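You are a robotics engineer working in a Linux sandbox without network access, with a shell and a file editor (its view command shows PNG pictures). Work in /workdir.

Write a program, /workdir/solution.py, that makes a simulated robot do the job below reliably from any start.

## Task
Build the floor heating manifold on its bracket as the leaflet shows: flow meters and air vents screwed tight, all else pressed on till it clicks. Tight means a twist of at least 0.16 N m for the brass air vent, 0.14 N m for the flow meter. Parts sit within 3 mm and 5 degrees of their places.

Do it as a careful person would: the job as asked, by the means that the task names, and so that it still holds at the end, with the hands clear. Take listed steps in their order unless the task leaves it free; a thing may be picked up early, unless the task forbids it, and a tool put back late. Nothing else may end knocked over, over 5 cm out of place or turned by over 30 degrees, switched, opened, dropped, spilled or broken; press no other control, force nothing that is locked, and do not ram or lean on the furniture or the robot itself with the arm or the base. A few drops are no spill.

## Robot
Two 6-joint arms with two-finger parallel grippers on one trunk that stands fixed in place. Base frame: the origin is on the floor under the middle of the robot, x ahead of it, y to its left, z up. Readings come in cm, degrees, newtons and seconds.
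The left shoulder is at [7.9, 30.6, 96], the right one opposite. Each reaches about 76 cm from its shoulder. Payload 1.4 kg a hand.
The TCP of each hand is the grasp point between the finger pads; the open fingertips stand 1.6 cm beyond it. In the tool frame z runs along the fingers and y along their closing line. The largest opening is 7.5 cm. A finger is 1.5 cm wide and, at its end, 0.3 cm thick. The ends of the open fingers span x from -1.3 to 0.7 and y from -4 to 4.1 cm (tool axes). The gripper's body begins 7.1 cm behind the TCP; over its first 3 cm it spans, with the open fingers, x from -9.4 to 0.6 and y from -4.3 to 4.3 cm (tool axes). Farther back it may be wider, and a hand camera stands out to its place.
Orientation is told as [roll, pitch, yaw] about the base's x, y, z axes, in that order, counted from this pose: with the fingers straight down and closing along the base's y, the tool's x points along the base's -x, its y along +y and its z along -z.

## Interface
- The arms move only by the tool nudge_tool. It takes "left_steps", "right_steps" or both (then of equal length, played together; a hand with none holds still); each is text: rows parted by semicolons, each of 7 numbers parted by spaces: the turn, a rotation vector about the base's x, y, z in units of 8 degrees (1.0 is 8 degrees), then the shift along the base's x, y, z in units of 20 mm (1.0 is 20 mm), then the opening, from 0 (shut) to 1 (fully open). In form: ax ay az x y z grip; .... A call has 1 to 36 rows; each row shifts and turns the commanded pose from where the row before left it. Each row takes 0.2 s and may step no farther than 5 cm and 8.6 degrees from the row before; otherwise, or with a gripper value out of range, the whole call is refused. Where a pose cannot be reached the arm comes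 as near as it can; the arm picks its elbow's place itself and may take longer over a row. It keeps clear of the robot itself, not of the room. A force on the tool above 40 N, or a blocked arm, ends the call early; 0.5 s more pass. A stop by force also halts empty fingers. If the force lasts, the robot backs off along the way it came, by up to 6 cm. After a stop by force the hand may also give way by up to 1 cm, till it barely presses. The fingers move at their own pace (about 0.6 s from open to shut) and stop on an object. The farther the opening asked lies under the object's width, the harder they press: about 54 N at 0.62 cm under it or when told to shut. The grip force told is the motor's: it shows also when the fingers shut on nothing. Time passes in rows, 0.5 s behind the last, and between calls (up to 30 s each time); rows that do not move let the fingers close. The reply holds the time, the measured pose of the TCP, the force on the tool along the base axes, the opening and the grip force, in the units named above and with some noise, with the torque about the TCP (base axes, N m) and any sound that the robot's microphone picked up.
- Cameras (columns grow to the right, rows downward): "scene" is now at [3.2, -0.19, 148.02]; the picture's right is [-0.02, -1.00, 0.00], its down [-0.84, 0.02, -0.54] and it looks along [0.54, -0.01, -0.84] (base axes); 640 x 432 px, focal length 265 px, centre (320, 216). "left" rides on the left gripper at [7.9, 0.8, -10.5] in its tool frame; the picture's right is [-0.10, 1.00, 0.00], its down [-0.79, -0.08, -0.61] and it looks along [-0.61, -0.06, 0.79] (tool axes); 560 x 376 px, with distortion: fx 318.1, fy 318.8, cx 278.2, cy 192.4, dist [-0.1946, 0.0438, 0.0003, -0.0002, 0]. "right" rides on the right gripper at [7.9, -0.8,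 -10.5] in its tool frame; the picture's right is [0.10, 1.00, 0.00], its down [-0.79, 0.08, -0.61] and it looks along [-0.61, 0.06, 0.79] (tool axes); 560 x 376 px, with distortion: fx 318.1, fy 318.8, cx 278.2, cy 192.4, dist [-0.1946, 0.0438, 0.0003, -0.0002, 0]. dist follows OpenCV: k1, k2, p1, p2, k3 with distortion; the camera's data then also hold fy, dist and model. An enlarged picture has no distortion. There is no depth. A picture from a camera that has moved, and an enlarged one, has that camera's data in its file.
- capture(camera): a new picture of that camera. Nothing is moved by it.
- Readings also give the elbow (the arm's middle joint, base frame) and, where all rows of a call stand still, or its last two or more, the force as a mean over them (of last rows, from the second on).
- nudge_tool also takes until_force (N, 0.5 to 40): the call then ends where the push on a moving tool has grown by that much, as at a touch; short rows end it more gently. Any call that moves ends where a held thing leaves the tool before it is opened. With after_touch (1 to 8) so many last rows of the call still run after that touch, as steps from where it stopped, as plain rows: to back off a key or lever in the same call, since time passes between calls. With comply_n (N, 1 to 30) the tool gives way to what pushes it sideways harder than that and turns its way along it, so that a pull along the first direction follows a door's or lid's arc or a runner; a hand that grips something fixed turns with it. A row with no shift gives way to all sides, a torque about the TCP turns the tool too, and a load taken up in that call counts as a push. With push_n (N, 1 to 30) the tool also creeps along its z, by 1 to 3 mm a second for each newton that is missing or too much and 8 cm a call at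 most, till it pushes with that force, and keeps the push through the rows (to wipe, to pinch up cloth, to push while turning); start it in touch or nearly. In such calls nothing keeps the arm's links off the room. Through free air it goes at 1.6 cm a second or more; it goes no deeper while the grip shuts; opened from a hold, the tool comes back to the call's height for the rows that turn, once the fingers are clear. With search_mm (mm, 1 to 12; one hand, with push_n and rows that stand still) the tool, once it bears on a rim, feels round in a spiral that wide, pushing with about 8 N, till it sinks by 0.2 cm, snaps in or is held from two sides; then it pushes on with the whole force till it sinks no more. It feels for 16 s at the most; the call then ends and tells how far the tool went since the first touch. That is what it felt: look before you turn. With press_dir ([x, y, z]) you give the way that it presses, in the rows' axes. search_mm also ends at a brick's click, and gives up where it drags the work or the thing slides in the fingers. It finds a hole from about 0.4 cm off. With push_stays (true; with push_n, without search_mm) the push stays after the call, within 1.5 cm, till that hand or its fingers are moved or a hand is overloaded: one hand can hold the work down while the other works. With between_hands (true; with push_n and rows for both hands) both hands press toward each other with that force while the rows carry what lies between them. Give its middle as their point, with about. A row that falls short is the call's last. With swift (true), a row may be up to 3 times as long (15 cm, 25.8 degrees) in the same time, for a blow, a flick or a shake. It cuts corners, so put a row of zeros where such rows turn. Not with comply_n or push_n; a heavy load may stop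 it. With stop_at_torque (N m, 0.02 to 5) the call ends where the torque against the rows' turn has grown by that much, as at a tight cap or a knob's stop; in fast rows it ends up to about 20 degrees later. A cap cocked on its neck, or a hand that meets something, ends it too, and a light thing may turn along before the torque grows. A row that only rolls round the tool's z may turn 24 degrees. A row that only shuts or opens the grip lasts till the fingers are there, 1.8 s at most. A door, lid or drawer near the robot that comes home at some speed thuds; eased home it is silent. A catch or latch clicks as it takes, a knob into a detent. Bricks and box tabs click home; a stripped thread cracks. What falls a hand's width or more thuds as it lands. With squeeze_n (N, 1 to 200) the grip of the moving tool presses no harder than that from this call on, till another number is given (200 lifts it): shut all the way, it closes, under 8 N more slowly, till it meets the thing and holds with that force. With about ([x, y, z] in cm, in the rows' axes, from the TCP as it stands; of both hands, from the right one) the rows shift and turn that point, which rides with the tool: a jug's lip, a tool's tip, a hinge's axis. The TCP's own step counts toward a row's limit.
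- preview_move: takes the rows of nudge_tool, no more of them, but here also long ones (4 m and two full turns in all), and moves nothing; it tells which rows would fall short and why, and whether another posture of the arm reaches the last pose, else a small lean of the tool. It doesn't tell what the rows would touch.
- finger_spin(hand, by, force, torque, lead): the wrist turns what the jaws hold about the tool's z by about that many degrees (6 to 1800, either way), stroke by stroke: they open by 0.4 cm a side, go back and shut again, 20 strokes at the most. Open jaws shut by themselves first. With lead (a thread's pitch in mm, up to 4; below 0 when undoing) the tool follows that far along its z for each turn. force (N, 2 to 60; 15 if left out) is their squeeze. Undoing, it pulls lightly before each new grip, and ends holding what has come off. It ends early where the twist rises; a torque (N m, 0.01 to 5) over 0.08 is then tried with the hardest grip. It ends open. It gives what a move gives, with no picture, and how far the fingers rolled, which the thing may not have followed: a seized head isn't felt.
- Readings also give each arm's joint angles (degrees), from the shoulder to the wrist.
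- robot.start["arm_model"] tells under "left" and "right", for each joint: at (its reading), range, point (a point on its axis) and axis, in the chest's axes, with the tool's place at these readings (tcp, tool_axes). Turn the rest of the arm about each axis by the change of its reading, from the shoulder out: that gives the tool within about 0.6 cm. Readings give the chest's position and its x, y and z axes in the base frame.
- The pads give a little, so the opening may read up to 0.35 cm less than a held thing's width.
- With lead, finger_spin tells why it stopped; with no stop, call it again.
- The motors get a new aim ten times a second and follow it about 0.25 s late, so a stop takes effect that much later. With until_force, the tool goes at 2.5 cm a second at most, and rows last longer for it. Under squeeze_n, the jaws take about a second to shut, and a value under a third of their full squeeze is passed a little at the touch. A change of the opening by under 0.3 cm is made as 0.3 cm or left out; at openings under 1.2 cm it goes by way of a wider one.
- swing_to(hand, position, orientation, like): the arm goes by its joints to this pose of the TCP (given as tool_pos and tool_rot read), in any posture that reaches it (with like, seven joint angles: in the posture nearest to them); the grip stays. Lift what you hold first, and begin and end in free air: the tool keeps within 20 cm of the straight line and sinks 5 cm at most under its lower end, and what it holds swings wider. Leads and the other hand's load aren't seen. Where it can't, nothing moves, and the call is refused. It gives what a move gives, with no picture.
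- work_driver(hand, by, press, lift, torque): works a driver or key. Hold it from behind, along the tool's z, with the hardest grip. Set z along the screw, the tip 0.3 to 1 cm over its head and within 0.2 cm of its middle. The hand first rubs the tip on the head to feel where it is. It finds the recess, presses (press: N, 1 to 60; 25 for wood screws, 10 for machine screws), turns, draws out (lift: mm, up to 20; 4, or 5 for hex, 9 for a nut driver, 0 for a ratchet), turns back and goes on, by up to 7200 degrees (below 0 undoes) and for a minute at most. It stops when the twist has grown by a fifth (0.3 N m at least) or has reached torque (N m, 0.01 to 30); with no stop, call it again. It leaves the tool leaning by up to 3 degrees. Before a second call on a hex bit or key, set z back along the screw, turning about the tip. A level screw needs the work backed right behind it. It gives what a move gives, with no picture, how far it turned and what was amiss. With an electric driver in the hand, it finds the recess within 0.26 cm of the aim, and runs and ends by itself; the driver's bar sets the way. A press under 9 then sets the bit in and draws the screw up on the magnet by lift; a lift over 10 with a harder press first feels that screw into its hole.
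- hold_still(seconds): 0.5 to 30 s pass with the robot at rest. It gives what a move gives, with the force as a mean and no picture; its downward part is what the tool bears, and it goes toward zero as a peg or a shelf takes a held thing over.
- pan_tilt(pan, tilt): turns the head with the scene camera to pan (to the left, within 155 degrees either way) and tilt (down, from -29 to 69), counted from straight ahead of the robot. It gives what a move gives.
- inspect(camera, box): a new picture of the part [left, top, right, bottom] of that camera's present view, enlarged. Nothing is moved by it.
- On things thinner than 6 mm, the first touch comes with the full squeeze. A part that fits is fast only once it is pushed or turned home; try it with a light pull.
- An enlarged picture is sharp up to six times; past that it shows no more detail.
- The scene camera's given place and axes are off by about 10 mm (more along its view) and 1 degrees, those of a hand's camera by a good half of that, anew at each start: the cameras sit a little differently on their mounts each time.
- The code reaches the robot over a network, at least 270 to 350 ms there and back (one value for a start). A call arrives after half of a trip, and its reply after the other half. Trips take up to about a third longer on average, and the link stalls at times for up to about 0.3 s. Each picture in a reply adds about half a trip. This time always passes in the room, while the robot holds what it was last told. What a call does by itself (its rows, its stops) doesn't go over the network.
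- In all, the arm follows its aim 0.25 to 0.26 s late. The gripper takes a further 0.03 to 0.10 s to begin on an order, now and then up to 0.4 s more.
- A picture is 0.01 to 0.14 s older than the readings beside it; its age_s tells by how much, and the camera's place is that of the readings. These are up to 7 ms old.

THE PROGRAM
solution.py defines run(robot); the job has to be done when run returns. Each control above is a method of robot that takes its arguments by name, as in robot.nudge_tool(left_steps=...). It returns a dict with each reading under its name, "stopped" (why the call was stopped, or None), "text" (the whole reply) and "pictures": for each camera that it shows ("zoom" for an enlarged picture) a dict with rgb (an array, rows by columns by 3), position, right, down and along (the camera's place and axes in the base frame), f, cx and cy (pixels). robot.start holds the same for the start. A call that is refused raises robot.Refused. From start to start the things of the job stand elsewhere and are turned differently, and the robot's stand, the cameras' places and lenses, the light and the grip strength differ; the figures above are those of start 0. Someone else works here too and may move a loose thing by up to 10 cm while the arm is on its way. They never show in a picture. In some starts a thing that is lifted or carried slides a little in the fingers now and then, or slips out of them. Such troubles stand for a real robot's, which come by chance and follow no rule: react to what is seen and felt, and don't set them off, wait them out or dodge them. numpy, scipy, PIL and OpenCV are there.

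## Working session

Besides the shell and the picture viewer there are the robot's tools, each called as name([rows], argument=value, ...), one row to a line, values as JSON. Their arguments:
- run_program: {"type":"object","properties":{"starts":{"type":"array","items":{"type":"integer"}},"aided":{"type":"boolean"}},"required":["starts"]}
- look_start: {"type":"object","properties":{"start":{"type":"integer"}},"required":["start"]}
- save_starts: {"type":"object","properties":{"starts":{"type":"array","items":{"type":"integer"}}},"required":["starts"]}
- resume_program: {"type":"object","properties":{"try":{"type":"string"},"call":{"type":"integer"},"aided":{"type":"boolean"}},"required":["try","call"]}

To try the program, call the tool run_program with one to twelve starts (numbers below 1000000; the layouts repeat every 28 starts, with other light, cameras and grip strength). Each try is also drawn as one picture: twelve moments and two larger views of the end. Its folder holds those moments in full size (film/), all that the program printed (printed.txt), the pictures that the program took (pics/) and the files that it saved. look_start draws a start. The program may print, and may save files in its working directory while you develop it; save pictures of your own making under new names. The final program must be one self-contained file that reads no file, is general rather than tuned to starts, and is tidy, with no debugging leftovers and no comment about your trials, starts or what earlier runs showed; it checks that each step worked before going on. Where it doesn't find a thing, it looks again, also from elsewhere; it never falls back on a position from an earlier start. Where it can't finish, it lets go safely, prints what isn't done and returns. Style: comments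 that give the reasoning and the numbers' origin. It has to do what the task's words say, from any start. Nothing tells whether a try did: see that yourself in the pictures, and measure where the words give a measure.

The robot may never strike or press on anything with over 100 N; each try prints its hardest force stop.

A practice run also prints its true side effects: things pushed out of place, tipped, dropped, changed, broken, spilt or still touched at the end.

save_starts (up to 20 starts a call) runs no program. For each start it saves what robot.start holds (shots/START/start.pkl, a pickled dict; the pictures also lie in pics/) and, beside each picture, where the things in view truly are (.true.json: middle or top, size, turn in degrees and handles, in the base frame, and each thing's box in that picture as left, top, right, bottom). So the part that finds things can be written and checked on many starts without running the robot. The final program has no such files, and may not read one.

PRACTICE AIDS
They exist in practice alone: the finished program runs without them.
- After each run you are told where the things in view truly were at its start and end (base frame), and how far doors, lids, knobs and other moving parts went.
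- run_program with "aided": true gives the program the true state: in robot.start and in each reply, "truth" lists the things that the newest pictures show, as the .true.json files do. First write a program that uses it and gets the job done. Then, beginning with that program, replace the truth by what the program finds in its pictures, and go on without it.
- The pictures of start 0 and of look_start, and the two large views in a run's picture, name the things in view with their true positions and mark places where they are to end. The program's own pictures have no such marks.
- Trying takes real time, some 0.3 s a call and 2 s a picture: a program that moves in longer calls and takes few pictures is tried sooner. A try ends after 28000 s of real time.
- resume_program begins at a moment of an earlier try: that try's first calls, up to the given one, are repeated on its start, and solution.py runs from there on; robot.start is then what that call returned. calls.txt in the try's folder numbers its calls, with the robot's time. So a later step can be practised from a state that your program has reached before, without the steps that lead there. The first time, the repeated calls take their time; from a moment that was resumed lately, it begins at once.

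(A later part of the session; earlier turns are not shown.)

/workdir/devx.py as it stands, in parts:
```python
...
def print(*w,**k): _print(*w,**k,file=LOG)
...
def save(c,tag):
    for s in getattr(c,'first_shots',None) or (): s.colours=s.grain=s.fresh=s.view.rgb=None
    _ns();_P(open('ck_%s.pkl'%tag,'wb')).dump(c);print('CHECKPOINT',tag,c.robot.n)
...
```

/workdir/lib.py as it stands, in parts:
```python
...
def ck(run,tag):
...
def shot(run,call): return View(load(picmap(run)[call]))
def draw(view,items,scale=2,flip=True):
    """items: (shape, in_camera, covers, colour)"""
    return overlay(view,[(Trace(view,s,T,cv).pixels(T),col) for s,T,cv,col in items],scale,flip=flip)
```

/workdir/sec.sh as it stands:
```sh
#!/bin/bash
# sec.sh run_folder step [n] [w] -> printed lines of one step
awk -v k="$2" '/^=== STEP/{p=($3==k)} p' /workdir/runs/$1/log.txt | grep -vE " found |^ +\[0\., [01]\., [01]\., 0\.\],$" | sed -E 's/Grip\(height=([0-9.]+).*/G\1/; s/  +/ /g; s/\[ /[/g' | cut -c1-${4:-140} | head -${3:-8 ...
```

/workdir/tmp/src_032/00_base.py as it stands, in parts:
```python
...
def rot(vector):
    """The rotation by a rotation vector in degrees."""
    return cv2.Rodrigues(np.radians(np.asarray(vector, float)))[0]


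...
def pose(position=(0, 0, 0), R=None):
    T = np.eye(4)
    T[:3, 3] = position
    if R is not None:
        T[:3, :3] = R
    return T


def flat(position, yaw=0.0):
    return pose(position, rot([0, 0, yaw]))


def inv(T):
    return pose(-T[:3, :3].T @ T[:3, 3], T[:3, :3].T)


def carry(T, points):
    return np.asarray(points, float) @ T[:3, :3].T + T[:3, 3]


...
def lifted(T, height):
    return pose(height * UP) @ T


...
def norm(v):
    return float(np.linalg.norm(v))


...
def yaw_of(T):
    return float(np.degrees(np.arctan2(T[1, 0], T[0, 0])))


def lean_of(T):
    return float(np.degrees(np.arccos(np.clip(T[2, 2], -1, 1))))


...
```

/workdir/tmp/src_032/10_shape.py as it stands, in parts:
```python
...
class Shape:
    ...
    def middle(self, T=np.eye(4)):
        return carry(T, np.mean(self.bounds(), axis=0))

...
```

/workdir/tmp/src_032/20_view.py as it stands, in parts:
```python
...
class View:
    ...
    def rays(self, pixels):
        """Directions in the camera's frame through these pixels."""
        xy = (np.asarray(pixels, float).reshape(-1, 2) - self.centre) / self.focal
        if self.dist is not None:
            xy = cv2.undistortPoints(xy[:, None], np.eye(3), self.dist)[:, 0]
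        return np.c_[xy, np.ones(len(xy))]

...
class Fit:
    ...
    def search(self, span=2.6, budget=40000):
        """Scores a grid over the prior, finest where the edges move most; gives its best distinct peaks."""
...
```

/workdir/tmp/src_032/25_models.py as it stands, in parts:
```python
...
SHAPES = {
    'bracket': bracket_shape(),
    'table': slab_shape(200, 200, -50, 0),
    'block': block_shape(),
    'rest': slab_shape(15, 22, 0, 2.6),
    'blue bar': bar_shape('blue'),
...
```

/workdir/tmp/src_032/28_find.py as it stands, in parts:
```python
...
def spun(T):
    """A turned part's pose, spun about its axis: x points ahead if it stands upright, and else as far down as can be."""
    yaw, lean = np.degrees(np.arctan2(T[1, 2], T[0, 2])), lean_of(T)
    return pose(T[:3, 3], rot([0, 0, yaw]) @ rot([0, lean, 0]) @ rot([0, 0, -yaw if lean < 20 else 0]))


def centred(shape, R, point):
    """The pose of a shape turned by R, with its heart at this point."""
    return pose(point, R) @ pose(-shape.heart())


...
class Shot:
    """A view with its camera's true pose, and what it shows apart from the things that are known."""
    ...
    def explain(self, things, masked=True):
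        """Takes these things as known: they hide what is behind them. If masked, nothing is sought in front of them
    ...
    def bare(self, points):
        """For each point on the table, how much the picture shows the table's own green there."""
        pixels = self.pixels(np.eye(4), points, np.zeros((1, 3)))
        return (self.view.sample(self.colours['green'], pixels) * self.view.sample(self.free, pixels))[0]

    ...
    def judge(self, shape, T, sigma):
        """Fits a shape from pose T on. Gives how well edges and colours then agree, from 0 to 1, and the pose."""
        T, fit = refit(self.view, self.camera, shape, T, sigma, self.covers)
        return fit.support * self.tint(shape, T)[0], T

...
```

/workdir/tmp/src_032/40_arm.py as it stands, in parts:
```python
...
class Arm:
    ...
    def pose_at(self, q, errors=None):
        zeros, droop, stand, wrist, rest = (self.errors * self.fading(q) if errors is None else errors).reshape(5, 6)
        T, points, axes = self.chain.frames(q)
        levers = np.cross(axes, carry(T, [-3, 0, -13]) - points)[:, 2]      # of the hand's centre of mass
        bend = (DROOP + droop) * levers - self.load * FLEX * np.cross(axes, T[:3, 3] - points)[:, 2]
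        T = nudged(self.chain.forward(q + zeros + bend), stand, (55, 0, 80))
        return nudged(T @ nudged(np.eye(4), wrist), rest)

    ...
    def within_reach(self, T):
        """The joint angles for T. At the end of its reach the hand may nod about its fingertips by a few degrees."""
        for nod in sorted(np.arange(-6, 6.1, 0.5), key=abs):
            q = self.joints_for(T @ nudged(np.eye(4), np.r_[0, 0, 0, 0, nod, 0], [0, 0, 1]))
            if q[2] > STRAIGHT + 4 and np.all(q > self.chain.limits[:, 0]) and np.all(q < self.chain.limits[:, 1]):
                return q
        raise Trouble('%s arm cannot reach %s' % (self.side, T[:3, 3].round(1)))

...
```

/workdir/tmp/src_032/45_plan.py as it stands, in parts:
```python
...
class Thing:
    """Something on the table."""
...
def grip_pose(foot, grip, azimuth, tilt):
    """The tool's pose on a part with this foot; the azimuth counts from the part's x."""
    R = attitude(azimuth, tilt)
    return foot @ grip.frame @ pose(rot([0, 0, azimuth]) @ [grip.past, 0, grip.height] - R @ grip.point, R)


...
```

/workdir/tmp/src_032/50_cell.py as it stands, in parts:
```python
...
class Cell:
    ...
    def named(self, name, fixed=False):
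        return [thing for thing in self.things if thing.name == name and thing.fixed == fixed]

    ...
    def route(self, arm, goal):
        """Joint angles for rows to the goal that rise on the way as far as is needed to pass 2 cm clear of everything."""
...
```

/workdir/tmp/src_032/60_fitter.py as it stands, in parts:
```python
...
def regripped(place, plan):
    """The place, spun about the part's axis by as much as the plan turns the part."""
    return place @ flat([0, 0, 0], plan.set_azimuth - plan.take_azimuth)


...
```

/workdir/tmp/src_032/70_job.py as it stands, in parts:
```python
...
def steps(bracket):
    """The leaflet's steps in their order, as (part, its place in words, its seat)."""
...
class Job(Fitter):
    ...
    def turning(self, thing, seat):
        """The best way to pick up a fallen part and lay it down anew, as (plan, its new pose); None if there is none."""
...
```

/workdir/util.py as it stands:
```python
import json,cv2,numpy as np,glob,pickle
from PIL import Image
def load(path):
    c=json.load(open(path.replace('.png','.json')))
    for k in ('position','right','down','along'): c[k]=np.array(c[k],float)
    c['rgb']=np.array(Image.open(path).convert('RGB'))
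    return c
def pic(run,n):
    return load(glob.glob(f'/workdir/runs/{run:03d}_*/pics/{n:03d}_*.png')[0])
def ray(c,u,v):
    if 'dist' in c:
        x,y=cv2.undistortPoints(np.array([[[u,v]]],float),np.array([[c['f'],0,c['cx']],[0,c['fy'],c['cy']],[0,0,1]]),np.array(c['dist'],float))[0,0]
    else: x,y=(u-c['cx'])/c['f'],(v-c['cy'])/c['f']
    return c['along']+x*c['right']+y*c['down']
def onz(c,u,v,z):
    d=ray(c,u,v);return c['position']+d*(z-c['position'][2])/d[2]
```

View /workdir/tmp/m1.png

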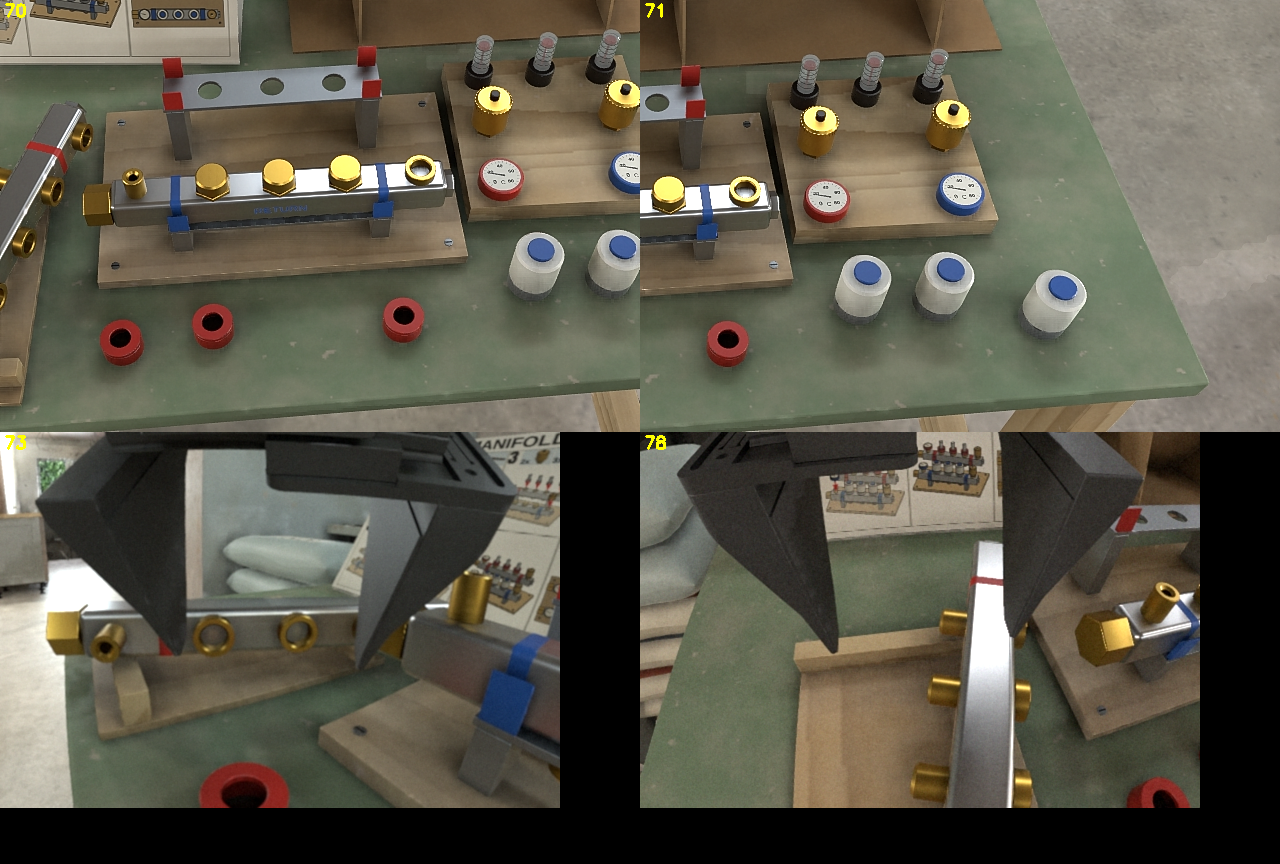

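View /workdir/tmp/m.png

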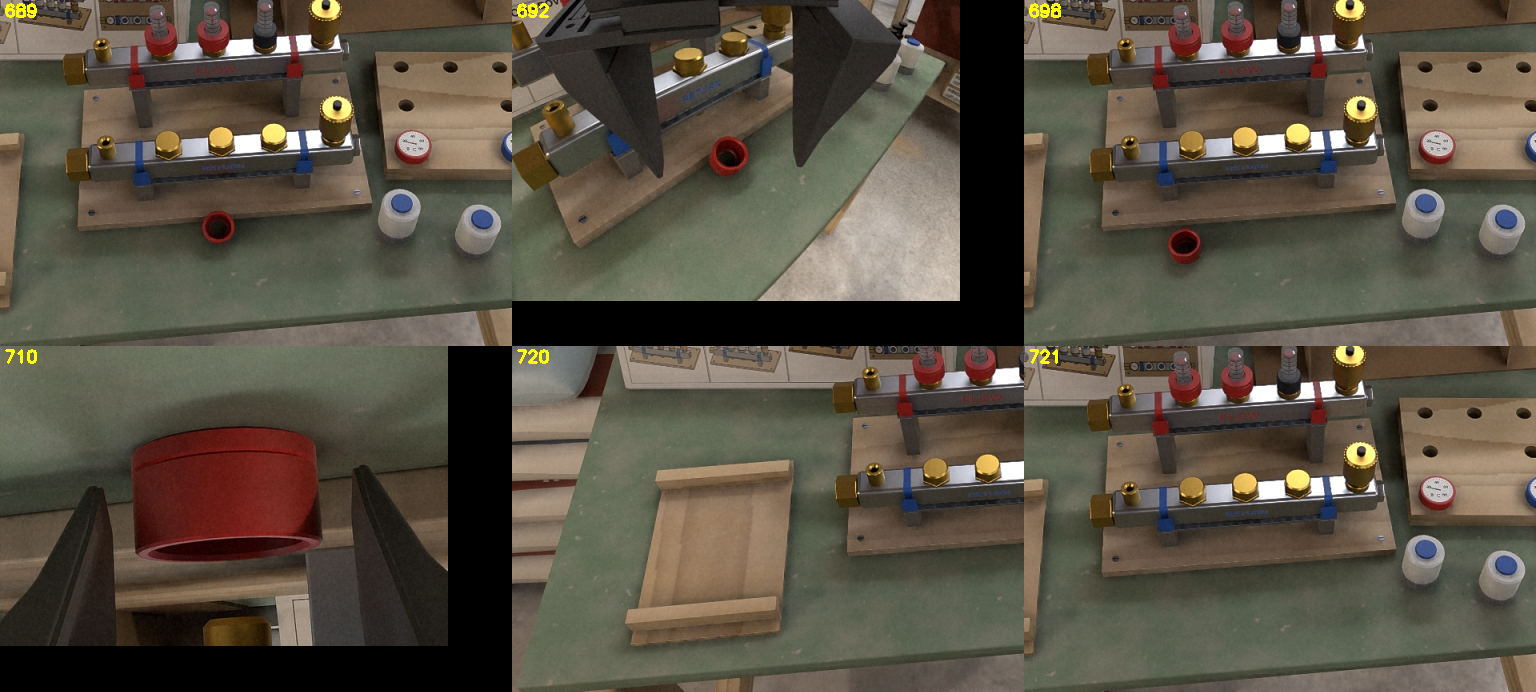

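```bash
cd /workdir; cat lib.py t22.py t10.py; grep -E "examined red bar|plan" runs/033_start2/log.txt | cut -c1-150 | awk '$6>0.2' | head
```

```text
import glob,pickle,time,json,sys
for f in sorted(glob.glob('/workdir/src/[0-8]*.py')): exec(compile(open(f).read(),f,'exec'))
from util import pic,load
cv2.setNumThreads(1)
from PIL import Image
np.set_printoptions(precision=2,suppress=True,linewidth=200)
_c=open('/workdir/cal.py').read();exec(_c[_c.index('def overlay'):])
def pics(folder,kind=''): return sorted(glob.glob(f'/workdir/runs/{folder}/pics/*{kind}.png'))
def start(st): return pickle.load(open(f'/workdir/shots/{st}/start.pkl','rb'))
from pk import picmap
def ck(run,tag):
    import types
    m=types.ModuleType('devns');m.__dict__.update(globals())
    class Proxy: pass
    m.Proxy=Proxy;sys.modules['devns']=m
    class U(pickle.Unpickler):
        def persistent_load(s,k):
            a=np.load(f'/workdir/runs/{run}/'+k);return a.astype(np.float32) if a.dtype==np.float16 else a
    return U(open(f'/workdir/runs/{run}/ck_{tag}.pkl','rb')).load()
def shot(run,call): return View(load(picmap(run)[call]))
def draw(view,items,scale=2,flip=True):
    """items: (shape, in_camera, covers, colour)"""
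    return overlay(view,[(Trace(view,s,T,cv).pixels(T),col) for s,T,cv,col in items],scale,flip=flip)
# offline: random fallen parts -> can the planner get them to the seat?
exec(open('t10.py').read().split("def job")[0])
RESTS={'flow meter':[98,98,98],'air vent':[90,90],'collar':[0,180,180,90],'valve head':[90,90,180],'red thermometer':[48,48,180],'blue thermometer':[48,48,180]}
def case(seed):
    rng=np.random.default_rng(seed);st=int(rng.integers(18));c,_=world(st);k=int(rng.integers(2,15));t0=time.time()
    for name,where,seat in c.steps[:k]:
        if c.named(name): c.things.remove(c.named(name)[0])
        th=Thing(name,seat);th.fixed=True;c.things.append(th)
    name,_,seat=c.steps[k]
    if not c.named(name): return 'skip'
    th=c.named(name)[0];sh=th.shape;src=th.pose[:3,3].copy()
    for o in c.named(name)[1:]: o.name='other'
    for _ in range(999):
        p=src+(seat[:3,3]-src)*rng.uniform(0,.5)+rng.normal(size=3)*4;p[2]=TABLE
        T=flat(p,rng.uniform(0,360))@pose(R=rot([0,rng.choice(RESTS[name]),0]))@pose(-sh.middle());T=lifted(T,TABLE-carry(T,sh.hull())[:,2].min())
        ob=[t for t in c.things if t is not th]
        for h in (0,BOARD,BLOCK):
            P=carry(lifted(T,h+.02),sh.hull())
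            if room(P,ob)>0 and (h==0 or room(sh.middle(T)[None]*[1,1,0]+(TABLE+h)*UP,[o for o in ob if o.shape.slab])<.01): break
        else: continue
        if p[0]>35 and p[1]>-48: break
    th.pose=spun(lifted(T,h));th.level=False
    spots=lattice(*map(np.arange,*REACH))+TABLE*UP
    bare=np.array([p[0]>33 and p[1]>-50 and p[1]<50 and room(p[None]+.3*UP,c.things)>1 for p in spots])
    c.bare,c.leeway=spots[bare],cKDTree(spots[~bare]).query(spots[bare])[0]
    def d(T): return '%s l%d h%d'%(sh.middle(T).round().astype(int),lean_of(T),np.degrees(np.arctan2(T[1,2],T[0,2])))
    out=['%d L%d s%d %s %s'%(seed,st,k,name,d(th.pose))]
    for _ in range(4):
        p=c.plan([th],seat)
        if p and p.merit>.15: out.append('OK %s %.2f t%d'%(p.arm.side[0],p.merit,p.tilt));break
        legs=[q for place in c.stopovers(name,seat) for q in [c.plan([th],place)] if q and q.merit>.15]
        if legs: out.append('RELAY');break
        t=c.turning(th,seat)
        if not t: out.append('STUCK'+(' (plan %.2f)'%p.merit if p else ''));break
        th.pose=spun(t[1]);out.append('%s%s %.2f -> %s'%(t[0].arm.side[0],'E' if lean_of(t[0].grip.frame)>1 else '',t[0].merit,d(th.pose)))
    return ' | '.join(out)+' %.0fs'%(time.time()-t0)
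if __name__=='__main__':
    from multiprocessing import Pool
    a=list(map(int,sys.argv[1:]))
    with Pool(2) as p:
        for r in p.imap(case,range(*a) if len(a)==2 else a): print(r,flush=True)
from lib import *
import os
N={'flow meter':'flow meter','brass air vent':'air vent','red thermometer':'red thermometer','blue thermometer':'blue thermometer','white valve head':'valve head','red locking collar':'collar'}
def world(st):
    class RB: start=start(st)
    c=Job(RB);S=RB.start
    tr=json.load(open(f'shots/{st}/pics/000_scene.true.json'))['things']
    m,T=pickle.load(open(f'tmp/br{st}.pkl','rb'))[0]
    x=min((47.5,52.5),key=lambda v:abs(v-T[0,3]));y=min((-6.5,-1.5),key=lambda v:abs(v-T[1,3]))
    b=Thing('bracket',flat([x,y,74]));b.fixed=True
    c.things=[b]+[Thing(N[t['name']],flat(t['centre'][:2]+[74+KIT[N[t['name']]][1]]),True) for t in tr if t['name'] in N]
    c.things+=[Thing(t['name'].split()[0]+' bar',flat(t['centre'][:2]+[76.6],t['yaw']+90)@pose([0,-.75,0]),True) for t in tr if t['name'].endswith(' bar')]
    bars=c.named('blue bar')+c.named('red bar')
    c.things.append(Thing('rest', flat([*(bars[0].pose + bars[1].pose)[:2, 3] / 2, TABLE], yaw_of(bars[0].pose))))
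    v=[t for t in tr if 'vent' in t['name']]
    if len(v)==2:
        yaw=v[0]['yaw']+90;c.things.append(Thing('block',flat([*(np.array(v[0]['centre'])+v[1]['centre'])[:2]/2,74],yaw)@pose([-.25,0,0])))
    c.steps=steps(b.pose)
    spots=lattice(*map(np.arange,*REACH))+TABLE*UP
    bare=np.array([p[0]>33 and p[1]>-50 and p[1]<50 and room(p[None]+.3*UP,c.things)>1 for p in spots])
    c.bare,c.leeway=spots[bare],cKDTree(spots[~bare]).query(spots[bare])[0]
    return c,T
def job(st):
    c,T=world(st);out=['%d %s %s:'%(st,T[:2,3].round(),c.things[0].pose[:2,3])];t0=time.time()
    for name,where,seat in c.steps:
        p=c.plan(c.named(name),seat) if c.named(name) else None
        s=name[0]+name.split()[-1][0]
        if not c.named(name): s+='?'
        elif p: s+='%s%.0f/%d'%(p.arm.side[0].upper(),p.merit*100,p.tilt);c.things.remove(p.thing)
        else: s+='---';c.things.remove(c.named(name)[0])
        th=Thing(name,seat);th.fixed=True
        if name in THREADED:
            k=c.best_stroke(th,lifted(seat,.26),p.arm if p else None);s+='(%d|%s%d/%d)'%(p.set_azimuth-p.end_azimuth if p else 0,k.arm.side[0].upper(),k.first-k.last,k.tilt)
        c.things.append(th);out.append(s)
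    return ' '.join(out)+' %.0fs'%(time.time()-t0)
if __name__=='__main__':
    from multiprocessing import Pool
    with Pool(2) as p:
        for r in p.imap(job,map(int,sys.argv[1:])): print(r,flush=True)
[21 39] plan 1.19 left blue bar [47.39 23.45] 0.0 (3.9000000000000004, 0.2, 2.66) 40 -37.5 -37.5 -90.0
[53 118] plan 0.86 left red bar [47.77 31.43] 0.0 (3.35, 0.2, 2.56) 50 -45.0 -45.0 -52.5
[153 526] examined red bar 0.26 0.34 [48.52 22.72 78.13] 90.22 [(np.float64(0.26), 90), (np.float64(0.04), 48)]
[160 563] examined red bar 0.27 0.36 [48.72 23.37 77.93] 91.42 [(np.float64(0.27), 91), (np.float64(0.06), 51), (np.float64(0.02), 5)]
```

```bash
cd /workdir; sed -n '/def overlay/,$p' cal.py; cat > t30.py <<'E'
from lib import *
c=ck('033_start2','1')
print([(t.name,t.pose[:3,3],round(yaw_of(t.pose)),round(lean_of(t.pose))) for t in c.things if 'bar' in t.name or t.name=='rest'])
sh=SHAPES['red bar']
v=shot('033_start2',69)
s=Shot(v,c.head,c.cast).explain([t for t in c.things if t.name!='red bar'])
T=flat([50.6,22.1,78.2],69)@pose(R=rot([0,-90,0]))@pose([0,-.75,-1.75])
for r in(90,-90):
  T=flat([50.6,22.1,78.2],69)@pose(R=rot([0,r,0]))@pose([0,-.75,-1.75])
  m,P=s.judge(sh,T,[1,1,.3,3,3,3]);print(r,m,sh.middle(P),lean_of(P),P[:3,2])
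  if m>.5: B=P
im=draw(v,[(sh,inv(c.head)@B,[],(255,0,255))],2,flip=False)
Image.fromarray(np.asarray(im)).save('tmp/m.png')
E
OMP_NUM_THREADS=1 python t30.py
```

```text
def overlay(view,items,scale=2,name=None,flip=False):
    im=cv2.resize(np.clip(view.rgb*1.3,0,255).astype(np.uint8),None,fx=scale,fy=scale,interpolation=cv2.INTER_CUBIC)
    for px,col in items:
        for p in px:
            u,v=(p+.5)*scale-.5
            cv2.circle(im,(int(round(u*8)),int(round(v*8))),8,col,-1,cv2.LINE_AA,3)
    if flip: im=im[::-1,::-1].copy()
    if name: Image.fromarray(im).save(name)
    return im
def tile(ims,cols,name,scale=1):
    ims=[cv2.resize(i,None,fx=scale,fy=scale,interpolation=cv2.INTER_AREA) for i in ims]
    h=max(i.shape[0] for i in ims);w=max(i.shape[1] for i in ims)
    M=np.zeros((h*((len(ims)+cols-1)//cols),w*cols,3),np.uint8)
    for k,i in enumerate(ims): M[k//cols*h:k//cols*h+i.shape[0],k%cols*w:k%cols*w+i.shape[1]]=i
    Image.fromarray(M).save(name)
def pnp(view,P,px):
    r=view.rays(px)[:,:2]
    T0=None
    ok,rv_,t=cv2.solvePnP(np.array(P,float),r.astype(float),np.eye(3),None,flags=cv2.SOLVEPNP_SQPNP)
    return pose(t.ravel(),cv2.Rodrigues(rv_)[0])
def bundle(maker,dims,free,groups,reaches=(6,4,3,2,2,1.5),covers=None,verbose=True,prior=.2):
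    """groups: list of dict(views=[..], T=shape pose in camera, key=shape index). maker(dims)->list of shapes"""
    dims=dict(dims);d0=dict(dims)
    for reach in reaches:
        shapes=maker(dims)
        alt=[maker({**dims,k:dims[k]+1e-4}) for k in free]
        n=len(free)+6*len(groups);Hs=np.zeros((n,n));g=np.zeros(n);stat=[]
        for gi,G in enumerate(groups):
            sh=shapes[G.get('key',0)];T=G['T'];eye=inv(T)[:3,3];res=[]
            for v in G['views']:
                tr=Trace(v,sh,T,G.get('covers',()))
                if len(tr)<5: continue
                q,nn,w=tr.snap(T,reach);px=tr.pixels(T);r=((q-px)*nn).sum(1)
                w=w/(1+(r/(reach*.35))**2)**2
                J=np.zeros((len(r),n))
                step=4*norm(eye-np.vstack(sh.corners).mean(0))/v.focal[0]
                P0=sh.edges(eye,step)[0]
                from scipy.spatial import cKDTree
                idx=cKDTree(P0).query(tr.points)[1]
                for k,a in enumerate(alt):
                    P1=a[G.get('key',0)].edges(eye,step)[0]
                    if len(P1)==len(P0): J[:,k]=((v.project(carry(T,P1[idx]))-px)*nn).sum(1)/1e-4
                for k in range(6):
                    d=np.zeros(6);d[k]=1e-4
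                    J[:,len(free)+6*gi+k]=((tr.pixels(nudged(T,d))-px)*nn).sum(1)/1e-4
                Hs+=J.T@(J*w[:,None]);g+=J.T@(w*r);res.append((len(r),w.mean().round(2),np.sqrt((w*r*r).sum()/w.sum()).round(2)))
            stat.append(res)
        reg=np.r_[np.full(len(free),1/prior**2),np.tile([1,1,1,.3,.3,.3],len(groups))]
        g[:len(free)]-=np.array([dims[k]-d0[k] for k in free])/prior**2
        for gi,G in enumerate(groups):
            if 'prior' in G:
                sl=slice(len(free)+6*gi,len(free)+6*gi+6);reg[sl]=1/np.array(G['sig'])**2;g[sl]+=gap(G['prior'],G['T'])*reg[sl]
        x=np.linalg.solve(Hs+np.diag(reg),g)
        for k,f in enumerate(free): dims[f]+=x[k]
        for gi,G in enumerate(groups): G['T']=nudged(G['T'],x[len(free)+6*gi:len(free)+6*gi+6])
    if verbose:
        print({k:round(float(dims[k]),3) for k in free});print([[tuple(map(float,s)) for s in r] for r in stat])
    return dims

def locate(view,shape,T,sig,covers=(),about=None):
    F=Fit([Sight(view,shape,lambda x:nudged(T,x,about),covers)],sig)
    return nudged(T,F.x,about),F.support
[('blue bar', array([50.9 , -1.23, 78.5 ]), 0, 0), ('rest', array([47.58, 27.44, 74.  ]), 87, 0), ('red bar', array([50.48, 23.76, 78.23]), -59, 90)]
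90 0.0 [48.67 22.92 78.07] 92.45719830717559 [ 0.36  0.93 -0.04]
-90 0.7489706300911316 [48.45 22.6  78.25] 89.38232373899301 [-0.36 -0.93  0.01]
```

View /workdir/tmp/m.png

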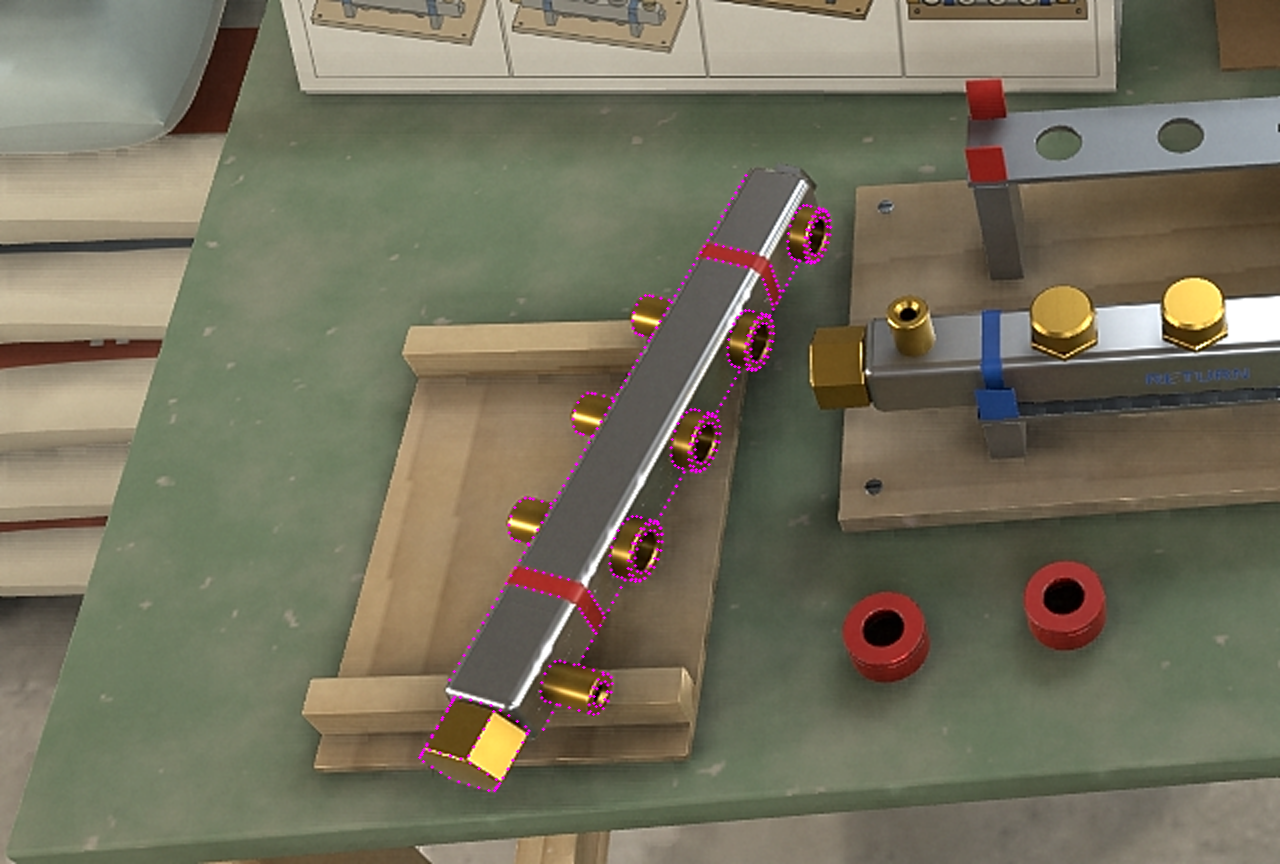

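```bash
cd /workdir; cat > t30.py <<'E'
from lib import *
c=ck('033_start2','1')
rest=c.named('rest')[0]
v=shot('033_start2',69)
def bp(u,w,z):
    r=v.rays([[(u+.5)/2-.5,(w+.5)/2-.5]])[0]@c.head[:3,:3].T;p=c.head[:3,3]+r*(z-c.head[2,3])/r[2];return carry(inv(rest.pose),p)
for n,u,w,z in(('rear rib LB',408,326,76.6),('rear rib LF',402,355,76.6),('rear rib foot LF',415,377,74.8),('front rib LB',310,680,76.6),('LF',304,712,76.6),('RB',690,668,76.6),('RF',694,700,76.6),('front foot L',320,738,74.8),('board FL top',314,764,74.8),('board FR top',690,752,74.8),('board FL bottom',316,772,74)):
    print(n,bp(u,w,z))
E
OMP_NUM_THREADS=1 python t30.py; grep -h '"bar rest"' -A14 shots/2/pics/000_scene.true.json | tr -d ' \n' | cut -c1-400; python - <<'E'
import json
for t in json.load(open('/workdir/shots/2/pics/000_scene.true.json'))['things']:
    if t['name'] in('bar rest','red flow bar','blue return bar','drilled parts block'): print(t)
E
```

```text
rear rib LB [ 7.54 -9.56  2.6 ]
rear rib LF [ 7.44 -7.94  2.6 ]
rear rib foot LF [ 7.53 -7.97  0.8 ]
front rib LB [7.49 8.11 2.6 ]
LF [7.37 9.51 2.6 ]
RB [-7.73  8.13  2.6 ]
RF [-8.09  9.55  2.6 ]
front foot L [7.39 9.83 0.8 ]
board FL top [ 7.35 10.96  0.8 ]
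board FR top [-7.69 10.98  0.8 ]
board FL bottom [ 7.6  10.95  0.  ]
{"time_s":0.0,"things":[{"name":"redflowbar","centre":[48.6,31.2,78.3],"size":[30.9,3.5,7.1],"yaw":-3.0,"tilt":0,"foot_top_z":[74.8,81.9],"box":[160,202,183,295]},{"name":"bluereturnbar","centre":[48.2,23.2,78.3],"size":[30.9,3.5,7.1],"yaw":-3.0,"tilt":0,"foot_top_z":[74.8,81.9],"box":[191,198,207,288]},{"name":"flowmeter","centre":[67.2,-21.6,78.6],"size":[2.6,2.6,6.4],"yaw":-91.0,"tilt":0,"foot_
{'name': 'red flow bar', 'centre': [48.6, 31.2, 78.3], 'size': [30.9, 3.5, 7.1], 'yaw': -3.0, 'tilt': 0, 'foot_top_z': [74.8, 81.9], 'box': [160, 202, 183, 295]}
{'name': 'blue return bar', 'centre': [48.2, 23.2, 78.3], 'size': [30.9, 3.5, 7.1], 'yaw': -3.0, 'tilt': 0, 'foot_top_z': [74.8, 81.9], 'box': [191, 198, 207, 288]}
{'name': 'bar rest', 'centre': [49.1, 27.2, 75.3], 'size': [15.0, 22.0, 2.6], 'yaw': -93.0, 'tilt': 0, 'foot_top_z': [74.0, 76.6], 'box': [162, 212, 217, 280]}
```

```bash
cd /workdir; cat > t30.py <<'E'
from lib import *
c=ck('033_start8','9')
seat=c.steps[9][2];sh=SHAPES['collar']
th=Thing('collar',spun(centred(sh,rot([0,0,20])@rot([0,177.6,0]),[43.37,5.98,75.0])));c.things.append(th)
plan,T=c.turning(th,seat);print(plan[0],plan.arm.side,plan[3:],sh.middle(T),lean_of(T),T[:3,2])
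arm=plan.arm;G=grip_pose(th.pose,plan.grip,plan.take_azimuth,plan.tilt);arm.held=th;arm.hold=inv(G)@th.pose
arm.goal=arm.within_reach(lifted(G,2.5));T=regripped(T,plan)
for q in c.route(arm,lifted(T,2.5)@inv(arm.hold))[::2]: print(q.round(),arm.pose_at(q)[:3,3],arm.pose_at(q)[:3,2])
print(c.bare[:,0].min())
E
OMP_NUM_THREADS=1 python t30.py
```

```text
0.579489163751423 left (Grip(height=0.7, past=0, width=3.2, squeeze=20, point=array([0., 0., 1.]), frame=array([[1., 0., 0., 0.],
       [0., 1., 0., 0.],
       [0., 0., 1., 0.],
       [0., 0., 0., 1.]])), np.int64(150), np.int64(165), np.int64(0), None) [41.   43.   75.73] 100.0 [ 0.49 -0.85 -0.17]
[ 48.  49.  91.  36. 122. -98.] [42.99  5.6  79.4 ] [ 0.44  0.3  -0.85]
[ 48.  45.  89.  42. 121. -98.] [43.1   5.49 82.88] [ 0.44  0.3  -0.85]
[ 48.  41.  88.  47. 121. -98.] [42.99  5.6  86.4 ] [ 0.44  0.3  -0.85]
[ 47.  39.  87.  49. 120. -98.] [43.26  6.54 87.15] [ 0.42  0.3  -0.86]
[ 44.  39.  87.  50. 117. -98.] [43.89  8.33 86.61] [ 0.37  0.29 -0.88]
[ 40.  39.  88.  50. 114. -98.] [44.47 10.31 86.04] [ 0.31  0.27 -0.91]
[ 36.  38.  88.  51. 110. -98.] [44.98 12.59 85.44] [ 0.25  0.25 -0.94]
[ 31.  38.  88.  52. 105. -98.] [45.39 15.19 84.82] [ 0.18  0.2  -0.96]
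[ 26.  38.  89.  52. 100. -98.] [45.63 18.07 84.23] [ 0.11  0.14 -0.98]
[ 20.  37.  89.  53.  94. -98.] [45.66 21.14 83.73] [ 0.05  0.06 -1.  ]
[ 13.  37.  90.  54.  88. -97.] [45.45 24.27 83.38] [ 0.   -0.04 -1.  ]
[  7.  36.  90.  55.  81. -97.] [45.05 27.32 83.25] [-0.02 -0.15 -0.99]
[ -0.  36.  91.  56.  74. -97.] [44.51 30.19 83.35] [-0.02 -0.27 -0.96]
[ -7.  35.  91.  57.  68. -97.] [43.91 32.83 83.67] [ 0.01 -0.38 -0.93]
[-13.  35.  92.  58.  62. -97.] [43.29 35.19 84.15] [ 0.06 -0.47 -0.88]
[-18.  34.  92.  59.  57. -97.] [42.7  37.28 84.74] [ 0.12 -0.54 -0.83]
[-23.  34.  93.  59.  52. -97.] [42.15 39.1  85.36] [ 0.19 -0.59 -0.79]
[-27.  33.  93.  60.  48. -97.] [41.65 40.66 85.98] [ 0.25 -0.62 -0.74]
[-30.  33.  93.  61.  45. -97.] [41.19 42.01 86.56] [ 0.3  -0.65 -0.7 ]
[-33.  33.  93.  61.  42. -97.] [40.75 43.23 87.13] [ 0.36 -0.66 -0.66]
[-35.  34.  94.  59.  40. -97.] [40.63 43.89 86.2 ] [ 0.38 -0.66 -0.64]
[-35.  39.  97.  51.  40. -97.] [40.72 43.95 81.94] [ 0.38 -0.66 -0.64]
[-35.  42. 100.  46.  40. -97.] [40.53 43.82 78.9 ] [ 0.38 -0.66 -0.64]
34.0
```

```bash
cd /workdir; ./sec.sh 033_start16 13 70 150 | grep -vE "held|hand|thing" | head -50; ./sec.sh 032_start16 5 60 150 | grep -vE " hand " | sed -n 6,45p; ./sec.sh 032_start4 10 70 150 | grep -vE " hand " | sed -n 6,50p
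```

```text
=== STEP 13 red thermometer red bar
[814 1772] plan 1.09 right red thermometer [54.89 -21.18] 0.0 (2.25, 0.15, 4.0) 45 15.0 7.5 0.0
[821 1789] width 3.88
[828 1804] off [-0.07 0.12 0.1 -0.23 0.02 0.28]
[831 1809] gauge [-0.03 0.01 1.12 0.22 0.17 0.23] by joints [-0.02 -0.02 1.04] [0.41 0.26 0.23]
[836 1819] plan 1.05 left red thermometer [53.41 11.69] 0.0 (2.25, 0.15, 4.0) 55 -45.0 -45.0 -75.0
[850 1850] width 3.8
[857 1861] off [-0.32 0.04 0.08 -1.32 1.21 -0.06]
[860 1866] off [0.07 0.14 -0.05 -0.03 -0.05 0.11]
[862 1868] off [-0.05 0.03 -0.01 0.07 0.18 -0.02]
[865 1873] gauge [-0.23 -0.02 1.18 0.2 0.48 0.01] by joints [-0.3 -0.03 1.03] [-2.19 0.45 -0.05]
[868 1880] push 0 [-0.1 -0.11 0.42] [3. 0. -0.8] 
[869 1881] push 5 [-0.21 0.12 0.03] [1. -0.8 1.4] 
[870 1883] push 10 [-0.35 0.14 -0.37] [-0.7 -0.1 9.2] 
[871 1885] push 15 [-0.44 0.37 -0.6 ] [0.5 -0.5 15.6] 
[872 1887] push 20 [-0.71 0.57 -1. ] [1.8 -2. 16.6] 
[873 1889] push 25 [-0.79 0.59 -1.24] [-1.4 0. 21.5] 
[874 1891] push 30 [-0.95 0.22 -1.61] [-1.9 1.7 21.6] 
[875 1893] push 35 [-0.33 -0.48 -1.57] [-0.2 1.6 21.9] 
[876 1896] push 40 [0.25 -0.98 -1.84] [4. -1.7 15.2] 
[877 1898] push 45 [0.28 -1.4 -2.14] [2.9 0. 14.8] 
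[880 1901] gauge [-0.44 -0.65 0.63 -0.97 0.97 -0.74] by joints [-0.32 -0.42 0.66] [-0.53 -0.54 -1.67]
red thermometer, red bar: the red thermometer does not click
[887 1912] off [-0.71 0.68 0.76 24.69 20.38 0.2 ]
[892 1925] off [-0.22 0.21 -0.12 7.2 7.36 -0.02]
[897 1935] off [0.11 -0.03 0.66 5.54 5.83 -0.05]
[900 1940] off [0.11 -0.09 0.34 3.16 2.74 0.13]
[907 1956] occupant red thermometer 0.64 [0.23 0.06 1.2 3.17 1.12 0.01]
[910 1956] plan 1.04 left red thermometer [63.64 11.63] 3.36 (2.25, 0.15, 4.0) 55 -30.0 -30.0 -75.0
[190 584] width 3.19
EMULATED DROP air vent from [57.57 -34. 88.08] tumble 15
air vent, red bar: the air vent has left the fingers
[199 602] occupant air vent 0.08 [-0.17 -0.26 -0.43 -3.85 0.83 0. ]
[200 602] occupant air vent 0.1 [-0.21 -0.07 -0.5 -1.62 1.07 -0. ]
[201 602] occupant air vent 0.1 [-0.11 0.25 0.07 2.55 1.81 0. ]
[202 602] occupant air vent 0.15 [-0.17 -0.22 0.23 -0.22 1.28 -0. ]
[203 602] occupant air vent 0.11 [0.04 -0.03 -0.37 2.67 -4.43 -0. ]
[206 602] gone flow meter 0.27 [64.67 -35.4 ]
[206 602] candidate air vent 0.74 [62.87 -37. 76.24] 5.87
[208 615] examined air vent 0.64 0.79 [60.87 -35.62 79.42] 0.69 [(np.float64(0.64), 1), (np.float64(0.42), 178), (np.float64(0.28), 176), (np.float64(
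 TRUTH air vent [([60.1, -24.0, 78.3], 0), ([60.0, -36.6, 79.1], 0)] KNOWN [(array([60.87, -35.62, 79.11]), 1)] missing []
[208 615] plan 1.17 right air vent [60.9 -35.63] 0.69 (2.1, 0.5, 3.24) 45 37.5 37.5 -37.5
[210 624] thing air vent 0.82 143 [0.04 -0. -0. 0. -0.02 -0.01 -0.62 0.06 0.01 -0.65 0.92 0.22]
[212 627] thing air vent 0.76 196 [0.01 -0.03 -0. -0. -0. -0. -0.07 0.1 0.04 0.53 0.03 -0. ]
[214 629] thing air vent 0.7 353 [-0.02 -0. 0. -0. 0. 0. 0.11 0.02 -0.06 0.35 -0.14 -0. ]
[215 632] width 3.19
[221 644] held 0.63 0.79 SLID [-0.08 0.02 0.04 0.11 2.26 -0.04]
[221 644] off [-0.14 -0.08 -0.03 -1.62 1.93 0.08]
[223 647] held 0.78 0.79 [0. -0.01 -0. 0.15 0.42 -0.17]
[223 647] off [-0.15 -0.08 -0.27 -0.5 0.37 -0.15]
[225 650] held 0.78 0.78 [0. 0. -0.01 0.04 0.2 -0.04]
[225 650] off [-0.04 -0.04 -0.06 0.22 0.21 0.19]
[228 654] held 0.47 0.71 SLID [0.14 0.04 0.25 0.13 1.3 -0.05]
[228 654] gauge [-0.05 0.04 0.36 -0.59 1.36 -0.19] by joints [-0.18 0.16 0.1 ] [-4.4 -0.96 2.17]
[232 662] held 0.42 0.66 SLID [-0.13 -0.03 -0.01 -0.23 -6.29 0.19]
[232 662] gauge [0.16 -0.19 1.29 -3.46 -5.44 -0.46] by joints [0.26 -0.07 1.27] [-2.79 -1.71 -2.1 ]
[236 670] held 0.59 0.79 SLID [0.07 -0.01 -0.24 -0.61 -5.35 0.49]
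[236 670] off [-0.07 -0.02 0.23 3.61 -3.88 0.02]
[239 675] held 0.81 0.82 [-0.02 0. 0.02 -0.09 -0.1 0.07]
[239 675] off [0.12 -0.13 0.05 0.09 0.01 -0.1 ]
[241 677] held 0.81 0.81 [-0.02 -0. 0.02 -0.03 -0.08 0.02]
[241 677] off [-0.14 -0.11 -0.1 -0.15 0.17 -0.15]
[243 680] held 0.81 0.82 [-0.03 0.01 0.02 -0.17 -0.06 0.14]
[243 680] off [-0.01 0.01 0.01 0.23 -0.01 0.1 ]
[246 684] held 0.82 0.82 [0.02 -0.02 0.02 0.22 -0.02 -0.19]
[246 684] gauge [0.01 0.01 0.51 0.14 -0.02 -0.14] by joints [0.04 0.02 0.34] [-1.34 -0.78 3.11]
 [249] SAID ['stopped in row 3 (right hand): the force on the tool passed its limit at 40 N (the readings are from after the stop); the commanded pose
air vent, red bar: right arm stopped in row 3 (right hand): the force on the tool passed its limit at 40 N (the readings are from after the stop); the
 [251] SAID ['stopped in row 4 (right hand): the force on the tool passed its limit at 40 N (the readings are from after the stop); the commanded pose
[436 1090] thing valve head 0.75 430 [-0. -0.01 -0. 0.09 -0.01 -0. 0. 0.03 0. -0.02 0. -0. ]
[437 1092] width 3.9
EMULATED DROP valve head from [43.52 -28.26 84.18] tumble 15
valve head, left boss: the valve head has left the fingers
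[446 1107] occupant valve head 0.04 [0.15 0.55 0.17 1.08 -3.13 -0. ]
[447 1107] occupant valve head 0.01 [0.11 -0.2 0.51 -3.51 -0.56 -0. ]
[448 1107] occupant valve head 0.06 [0.04 -0.52 0.33 -4.03 1.14 0. ]
[451 1107] candidate valve head 0.68 [47.81 -26.61 76.48] 87.09
[453 1121] examined valve head 0.44 0.65 [48.25 -26.68 75.91] 89.52 [(np.float64(0.44), 90), (np.float64(0.42), 90), (np.float64(0.14), 85), (np.float
 TRUTH valve head [([45.4, -21.1, 76.7], 0), ([48.5, -27.3, 76.0], 90), ([46.1, -35.6, 76.7], 0)] KNOWN [(array([48.25, -26.68, 76.01]), 90)] missing 
[453 1121] plan 0.38 right valve head [45.6 -27.18] 89.52 (3.0, 0.5, 4.0) 85 -15.0 22.5 -22.5
[455 1130] thing valve head 0.77 218 [0.01 0. -0. 0. -0.01 0. -0.38 -0.07 0.19 0.14 -0.75 -0.02]
[457 1133] thing valve head 0.69 264 [-0.01 0.04 0.01 0.01 0.01 -0. 0.07 -0.21 -0.1 0.12 -0.64 0.07]
[459 1136] thing valve head 0.66 511 [-0.01 0. 0.01 0. -0.03 0.01 0.06 -0. -0.06 -0.4 2.26 -0.58]
[460 1138] width 3.9
 [474] SAID ['stopped in row 15 (right hand): the force on the tool passed its limit at 46 N (the readings are from after the stop); the commanded pos
valve head, left boss: right arm stopped in row 15 (right hand): the force on the tool passed its limit at 46 N (the readings are from after the stop)
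[480 1215] held 0.22 0.44 [-0.42 0.01 -0.76 0.23 19.28 0.44]
[480 1215] off [0. -0.08 0.02 0.14 -0.11 -0.3 ]
[485 1223] thing valve head 0.73 228 [0.01 -0. -0. -0. -0.01 0.01 -1.53 0.11 0.18 0.9 -5.65 -8.64]
[487 1228] occupant valve head 0.03 [-0.18 -0.45 -0.15 -8. 2.22 0. ]
[488 1228] occupant valve head 0.02 [0.23 -0.11 0.36 2.38 -1.78 -0. ]
[489 1228] occupant valve head 0.06 [-0.07 -0.51 0.48 -3.59 1.16 -0. ]
[492 1228] candidate valve head 0.67 [46.28 -26.81 76.4 ] 87.7
[494 1241] examined valve head 0.44 0.66 [46.75 -26.89 75.77] 88.17 [(np.float64(0.44), 88), (np.float64(0.39), 90), (np.float64(0.28), 84), (np.float
 TRUTH valve head [([45.4, -21.1, 76.7], 0), ([47.0, -27.5, 76.0], 90), ([46.1, -35.6, 76.7], 0)] KNOWN [(array([46.75, -26.89, 76.02]), 88)] missing 
[494 1241] plan 0.5 right valve head [44.05 -26.91] 88.17 (3.0, 0.5, 4.0) 80 7.5 22.5 -22.5
[496 1250] thing valve head 0.8 229 [0.01 0. -0. 0. -0.01 -0. -0.42 -0.05 0.07 0. 0.29 -0.24]
[498 1254] thing valve head 0.77 274 [-0. -0.01 0. -0. -0. 0. 0.02 0.07 -0.02 -0.01 0.5 0.14]
[502 1259] thing valve head 0.7 518 [-0. 0.01 0.01 0. -0. -0. 0.01 -0.06 -0.1 -0.01 0.81 0.19]
[503 1262] width 3.87
[511 1278] held 0.26 0.66 SLID [0.21 -0.11 0.12 0.27 -1.61 -3.27]
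[511 1278] off [0.21 -0.28 -0.11 -2.42 -2.79 0.31]
[513 1282] held 0.65 0.68 [-0.17 -0.02 0.08 0.34 -4.45 -1.84]
[513 1282] off [-0.05 0.17 -0.03 0. -0.27 0.46]
[515 1284] held 0.65 0.74 SLID [0.05 0.01 -0.07 0.27 -1.08 -1.26]
[515 1284] off [0.05 -0. 0.07 -0.69 -1.52 0.04]
[517 1286] held 0.75 0.75 [0. 0.02 -0. 0.14 -0.03 -0.42]
[517 1286] off [0.07 0.07 0.09 0.01 -0.46 0.23]
[520 1290] held 0.67 0.71 [0.09 0.01 -0.04 0.11 1.7 -0.3 ]
[520 1290] gauge [0.06 0.01 0.87 0.41 -0.43 0.22] by joints [-0.03 -0.07 0.71] [-2.94 -1.62 2.8 ]
[522 1299] held 0.44 0.71 SLID [0.11 0.07 -0.01 -0.43 0.74 3.04]
[522 1299] gauge [-0.17 -0.12 0.39 2. 2.36 0.08] by joints [-0.33 0.05 0.32] [-5.84 -4.32 3.26]
[524 1304] push 0 [0. -0.02 0.32] [1.2 1.4 1.1] 
[525 1305] push 5 [0.03 -0.2 0.12] [5.1 3.9 1.7] 
```

```bash
cd /workdir; cat > ps.py <<'E'
import sys,glob,re,numpy as np
for d in sorted(sum((glob.glob(f'runs/{r}_start*') for r in sys.argv[1:]),[])):
    out=[];cur=None;last=None;mx=0
    for l in open(d+'/log.txt'):
        if l.startswith('=== STEP'): cur=l.split()[2]
        m=re.search(r'push (\d+) \[(.*?)\] \[(.*?)\](.*)',l)
        if m:
            f=np.linalg.norm([float(x) for x in m[3].split()]);z=float(m[2].split()[2]);mx=max(mx,f) if m[1]!='0' else 0
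            last='%s:%s/%.0f/%.1f%s'%(cur,m[1],mx,z,'' if 'heard' in m[4] else '!')
        elif last and 'SAID' not in l: out.append(last);last=None
    print(d[5:].replace('_start','.'),' '.join(out))
E
python ps.py 031 033
```

```text
031.0 0:25/23/-1.1 1:20/19/-1.4 7:25/22/-1.8 8:20/19/-1.2 9:15/16/-0.6 10:20/18/-0.9 11:20/18/-0.9 12:20/15/-0.8 13:20/16/-1.1 14:15/13/-0.4
031.1 0:30/21/-1.5 1:20/17/-1.4 7:25/21/-1.7 8:5/9/-0.3 9:15/15/-0.7 10:20/15/-0.9 11:20/16/-0.6 12:20/15/-0.8 13:25/21/-1.3 14:15/14/-0.5
031.11 0:15/14/-0.6 1:20/18/-0.9 7:10/11/-0.4 8:20/22/-0.9 9:10/10/-0.4 10:20/14/-0.8 11:15/14/-0.5 12:20/18/-0.8 13:25/22/-1.3 14:25/18/-0.9
031.13 0:15/11/-0.7 1:25/22/-1.8 7:15/13/-0.9 8:15/15/-0.8 9:30/25/-1.8 10:20/18/-0.8 11:20/13/-1.0 12:20/16/-0.8 13:20/17/-1.2 14:20/16/-1.0
031.15 0:20/17/-0.7 1:20/17/-1.2
031.16 0:25/21/-1.1
031.3 0:35/24/-1.7 1:25/24/-1.3 7:10/12/-0.5 8:25/22/-1.2 9:10/10/-0.3 10:25/19/-1.0 11:20/13/-0.7 12:20/17/-0.7 13:15/12/-0.6 14:25/22/-0.9
031.6 0:20/17/-0.8 1:25/22/-1.4 7:25/22/-1.5 8:10/11/-0.6 9:5/12/-0.3 10:15/13/-0.4 11:20/17/-0.8 12:20/15/-0.7 13:20/17/-0.9 14:20/15/-0.7
033.10 0:20/21/-0.9 1:20/20/-1.1 7:10/12/-0.5 8:25/23/-1.6 9:10/11/-0.5 10:25/20/-1.1 11:20/15/-0.8 12:20/14/-0.7 13:25/25/-0.6 14:15/13/-0.5
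033.12 0:15/14/-0.5 1:30/22/-1.9 7:15/13/-0.7 8:35/26/-2.2 9:25/22/-1.4 10:15/11/-0.4 11:20/14/-0.8 12:20/14/-0.9 13:20/16/-0.8 14:20/15/-0.8
033.15 0:20/18/-0.6 1:20/17/-1.2 7:10/9/-0.4 8:15/13/-0.8 9:20/19/-1.0 10:20/15/-1.0 11:15/13/-0.6 12:20/14/-0.9 13:20/16/-1.3 14:25/21/-1.1
033.16 0:25/22/-1.1 1:20/19/-1.1 7:20/21/-1.1 8:25/21/-1.5 9:10/11/-0.6 10:15/11/-0.6 11:15/11/-0.8 12:20/16/-0.9 13:45/22/-2.1! 13:20/18/-1.1 14:15/16/-0.6
033.2 0:25/21/-1.1
033.4 0:25/23/-1.3 1:25/22/-1.2 7:10/12/-0.5 8:20/20/-1.3 9:0/0/0.1 10:20/17/-0.9 11:15/12/-0.4 12:15/19/-0.4 13:15/13/-0.6 14:25/22/-1.1
033.5 0:30/22/-1.5 1:25/23/-1.6 7:15/15/-0.8 8:30/25/-1.9 9:20/19/-1.1 10:25/17/-1.2 11:20/19/-0.9 12:15/12/-0.6 13:25/19/-1.3 14:20/18/-0.9
033.7 0:25/23/-1.2 1:10/10/-0.6 7:25/23/-1.6 8:25/21/-1.3 9:35/28/-1.9 10:20/16/-0.9 11:25/18/-0.8 12:20/14/-0.8 13:25/20/-1.3 14:20/16/-0.9
033.8 0:15/14/-0.6 1:20/17/-1.3 7:30/24/-1.9 8:20/21/-1.2
033.9 0:25/21/-1.1 1:25/21/-1.5 7:35/28/-1.9 8:15/14/-1.0 9:30/24/-1.9 10:20/15/-1.1 11:20/18/-0.6 12:20/18/-0.6 13:25/18/-1.2 14:25/21/-1.1
```

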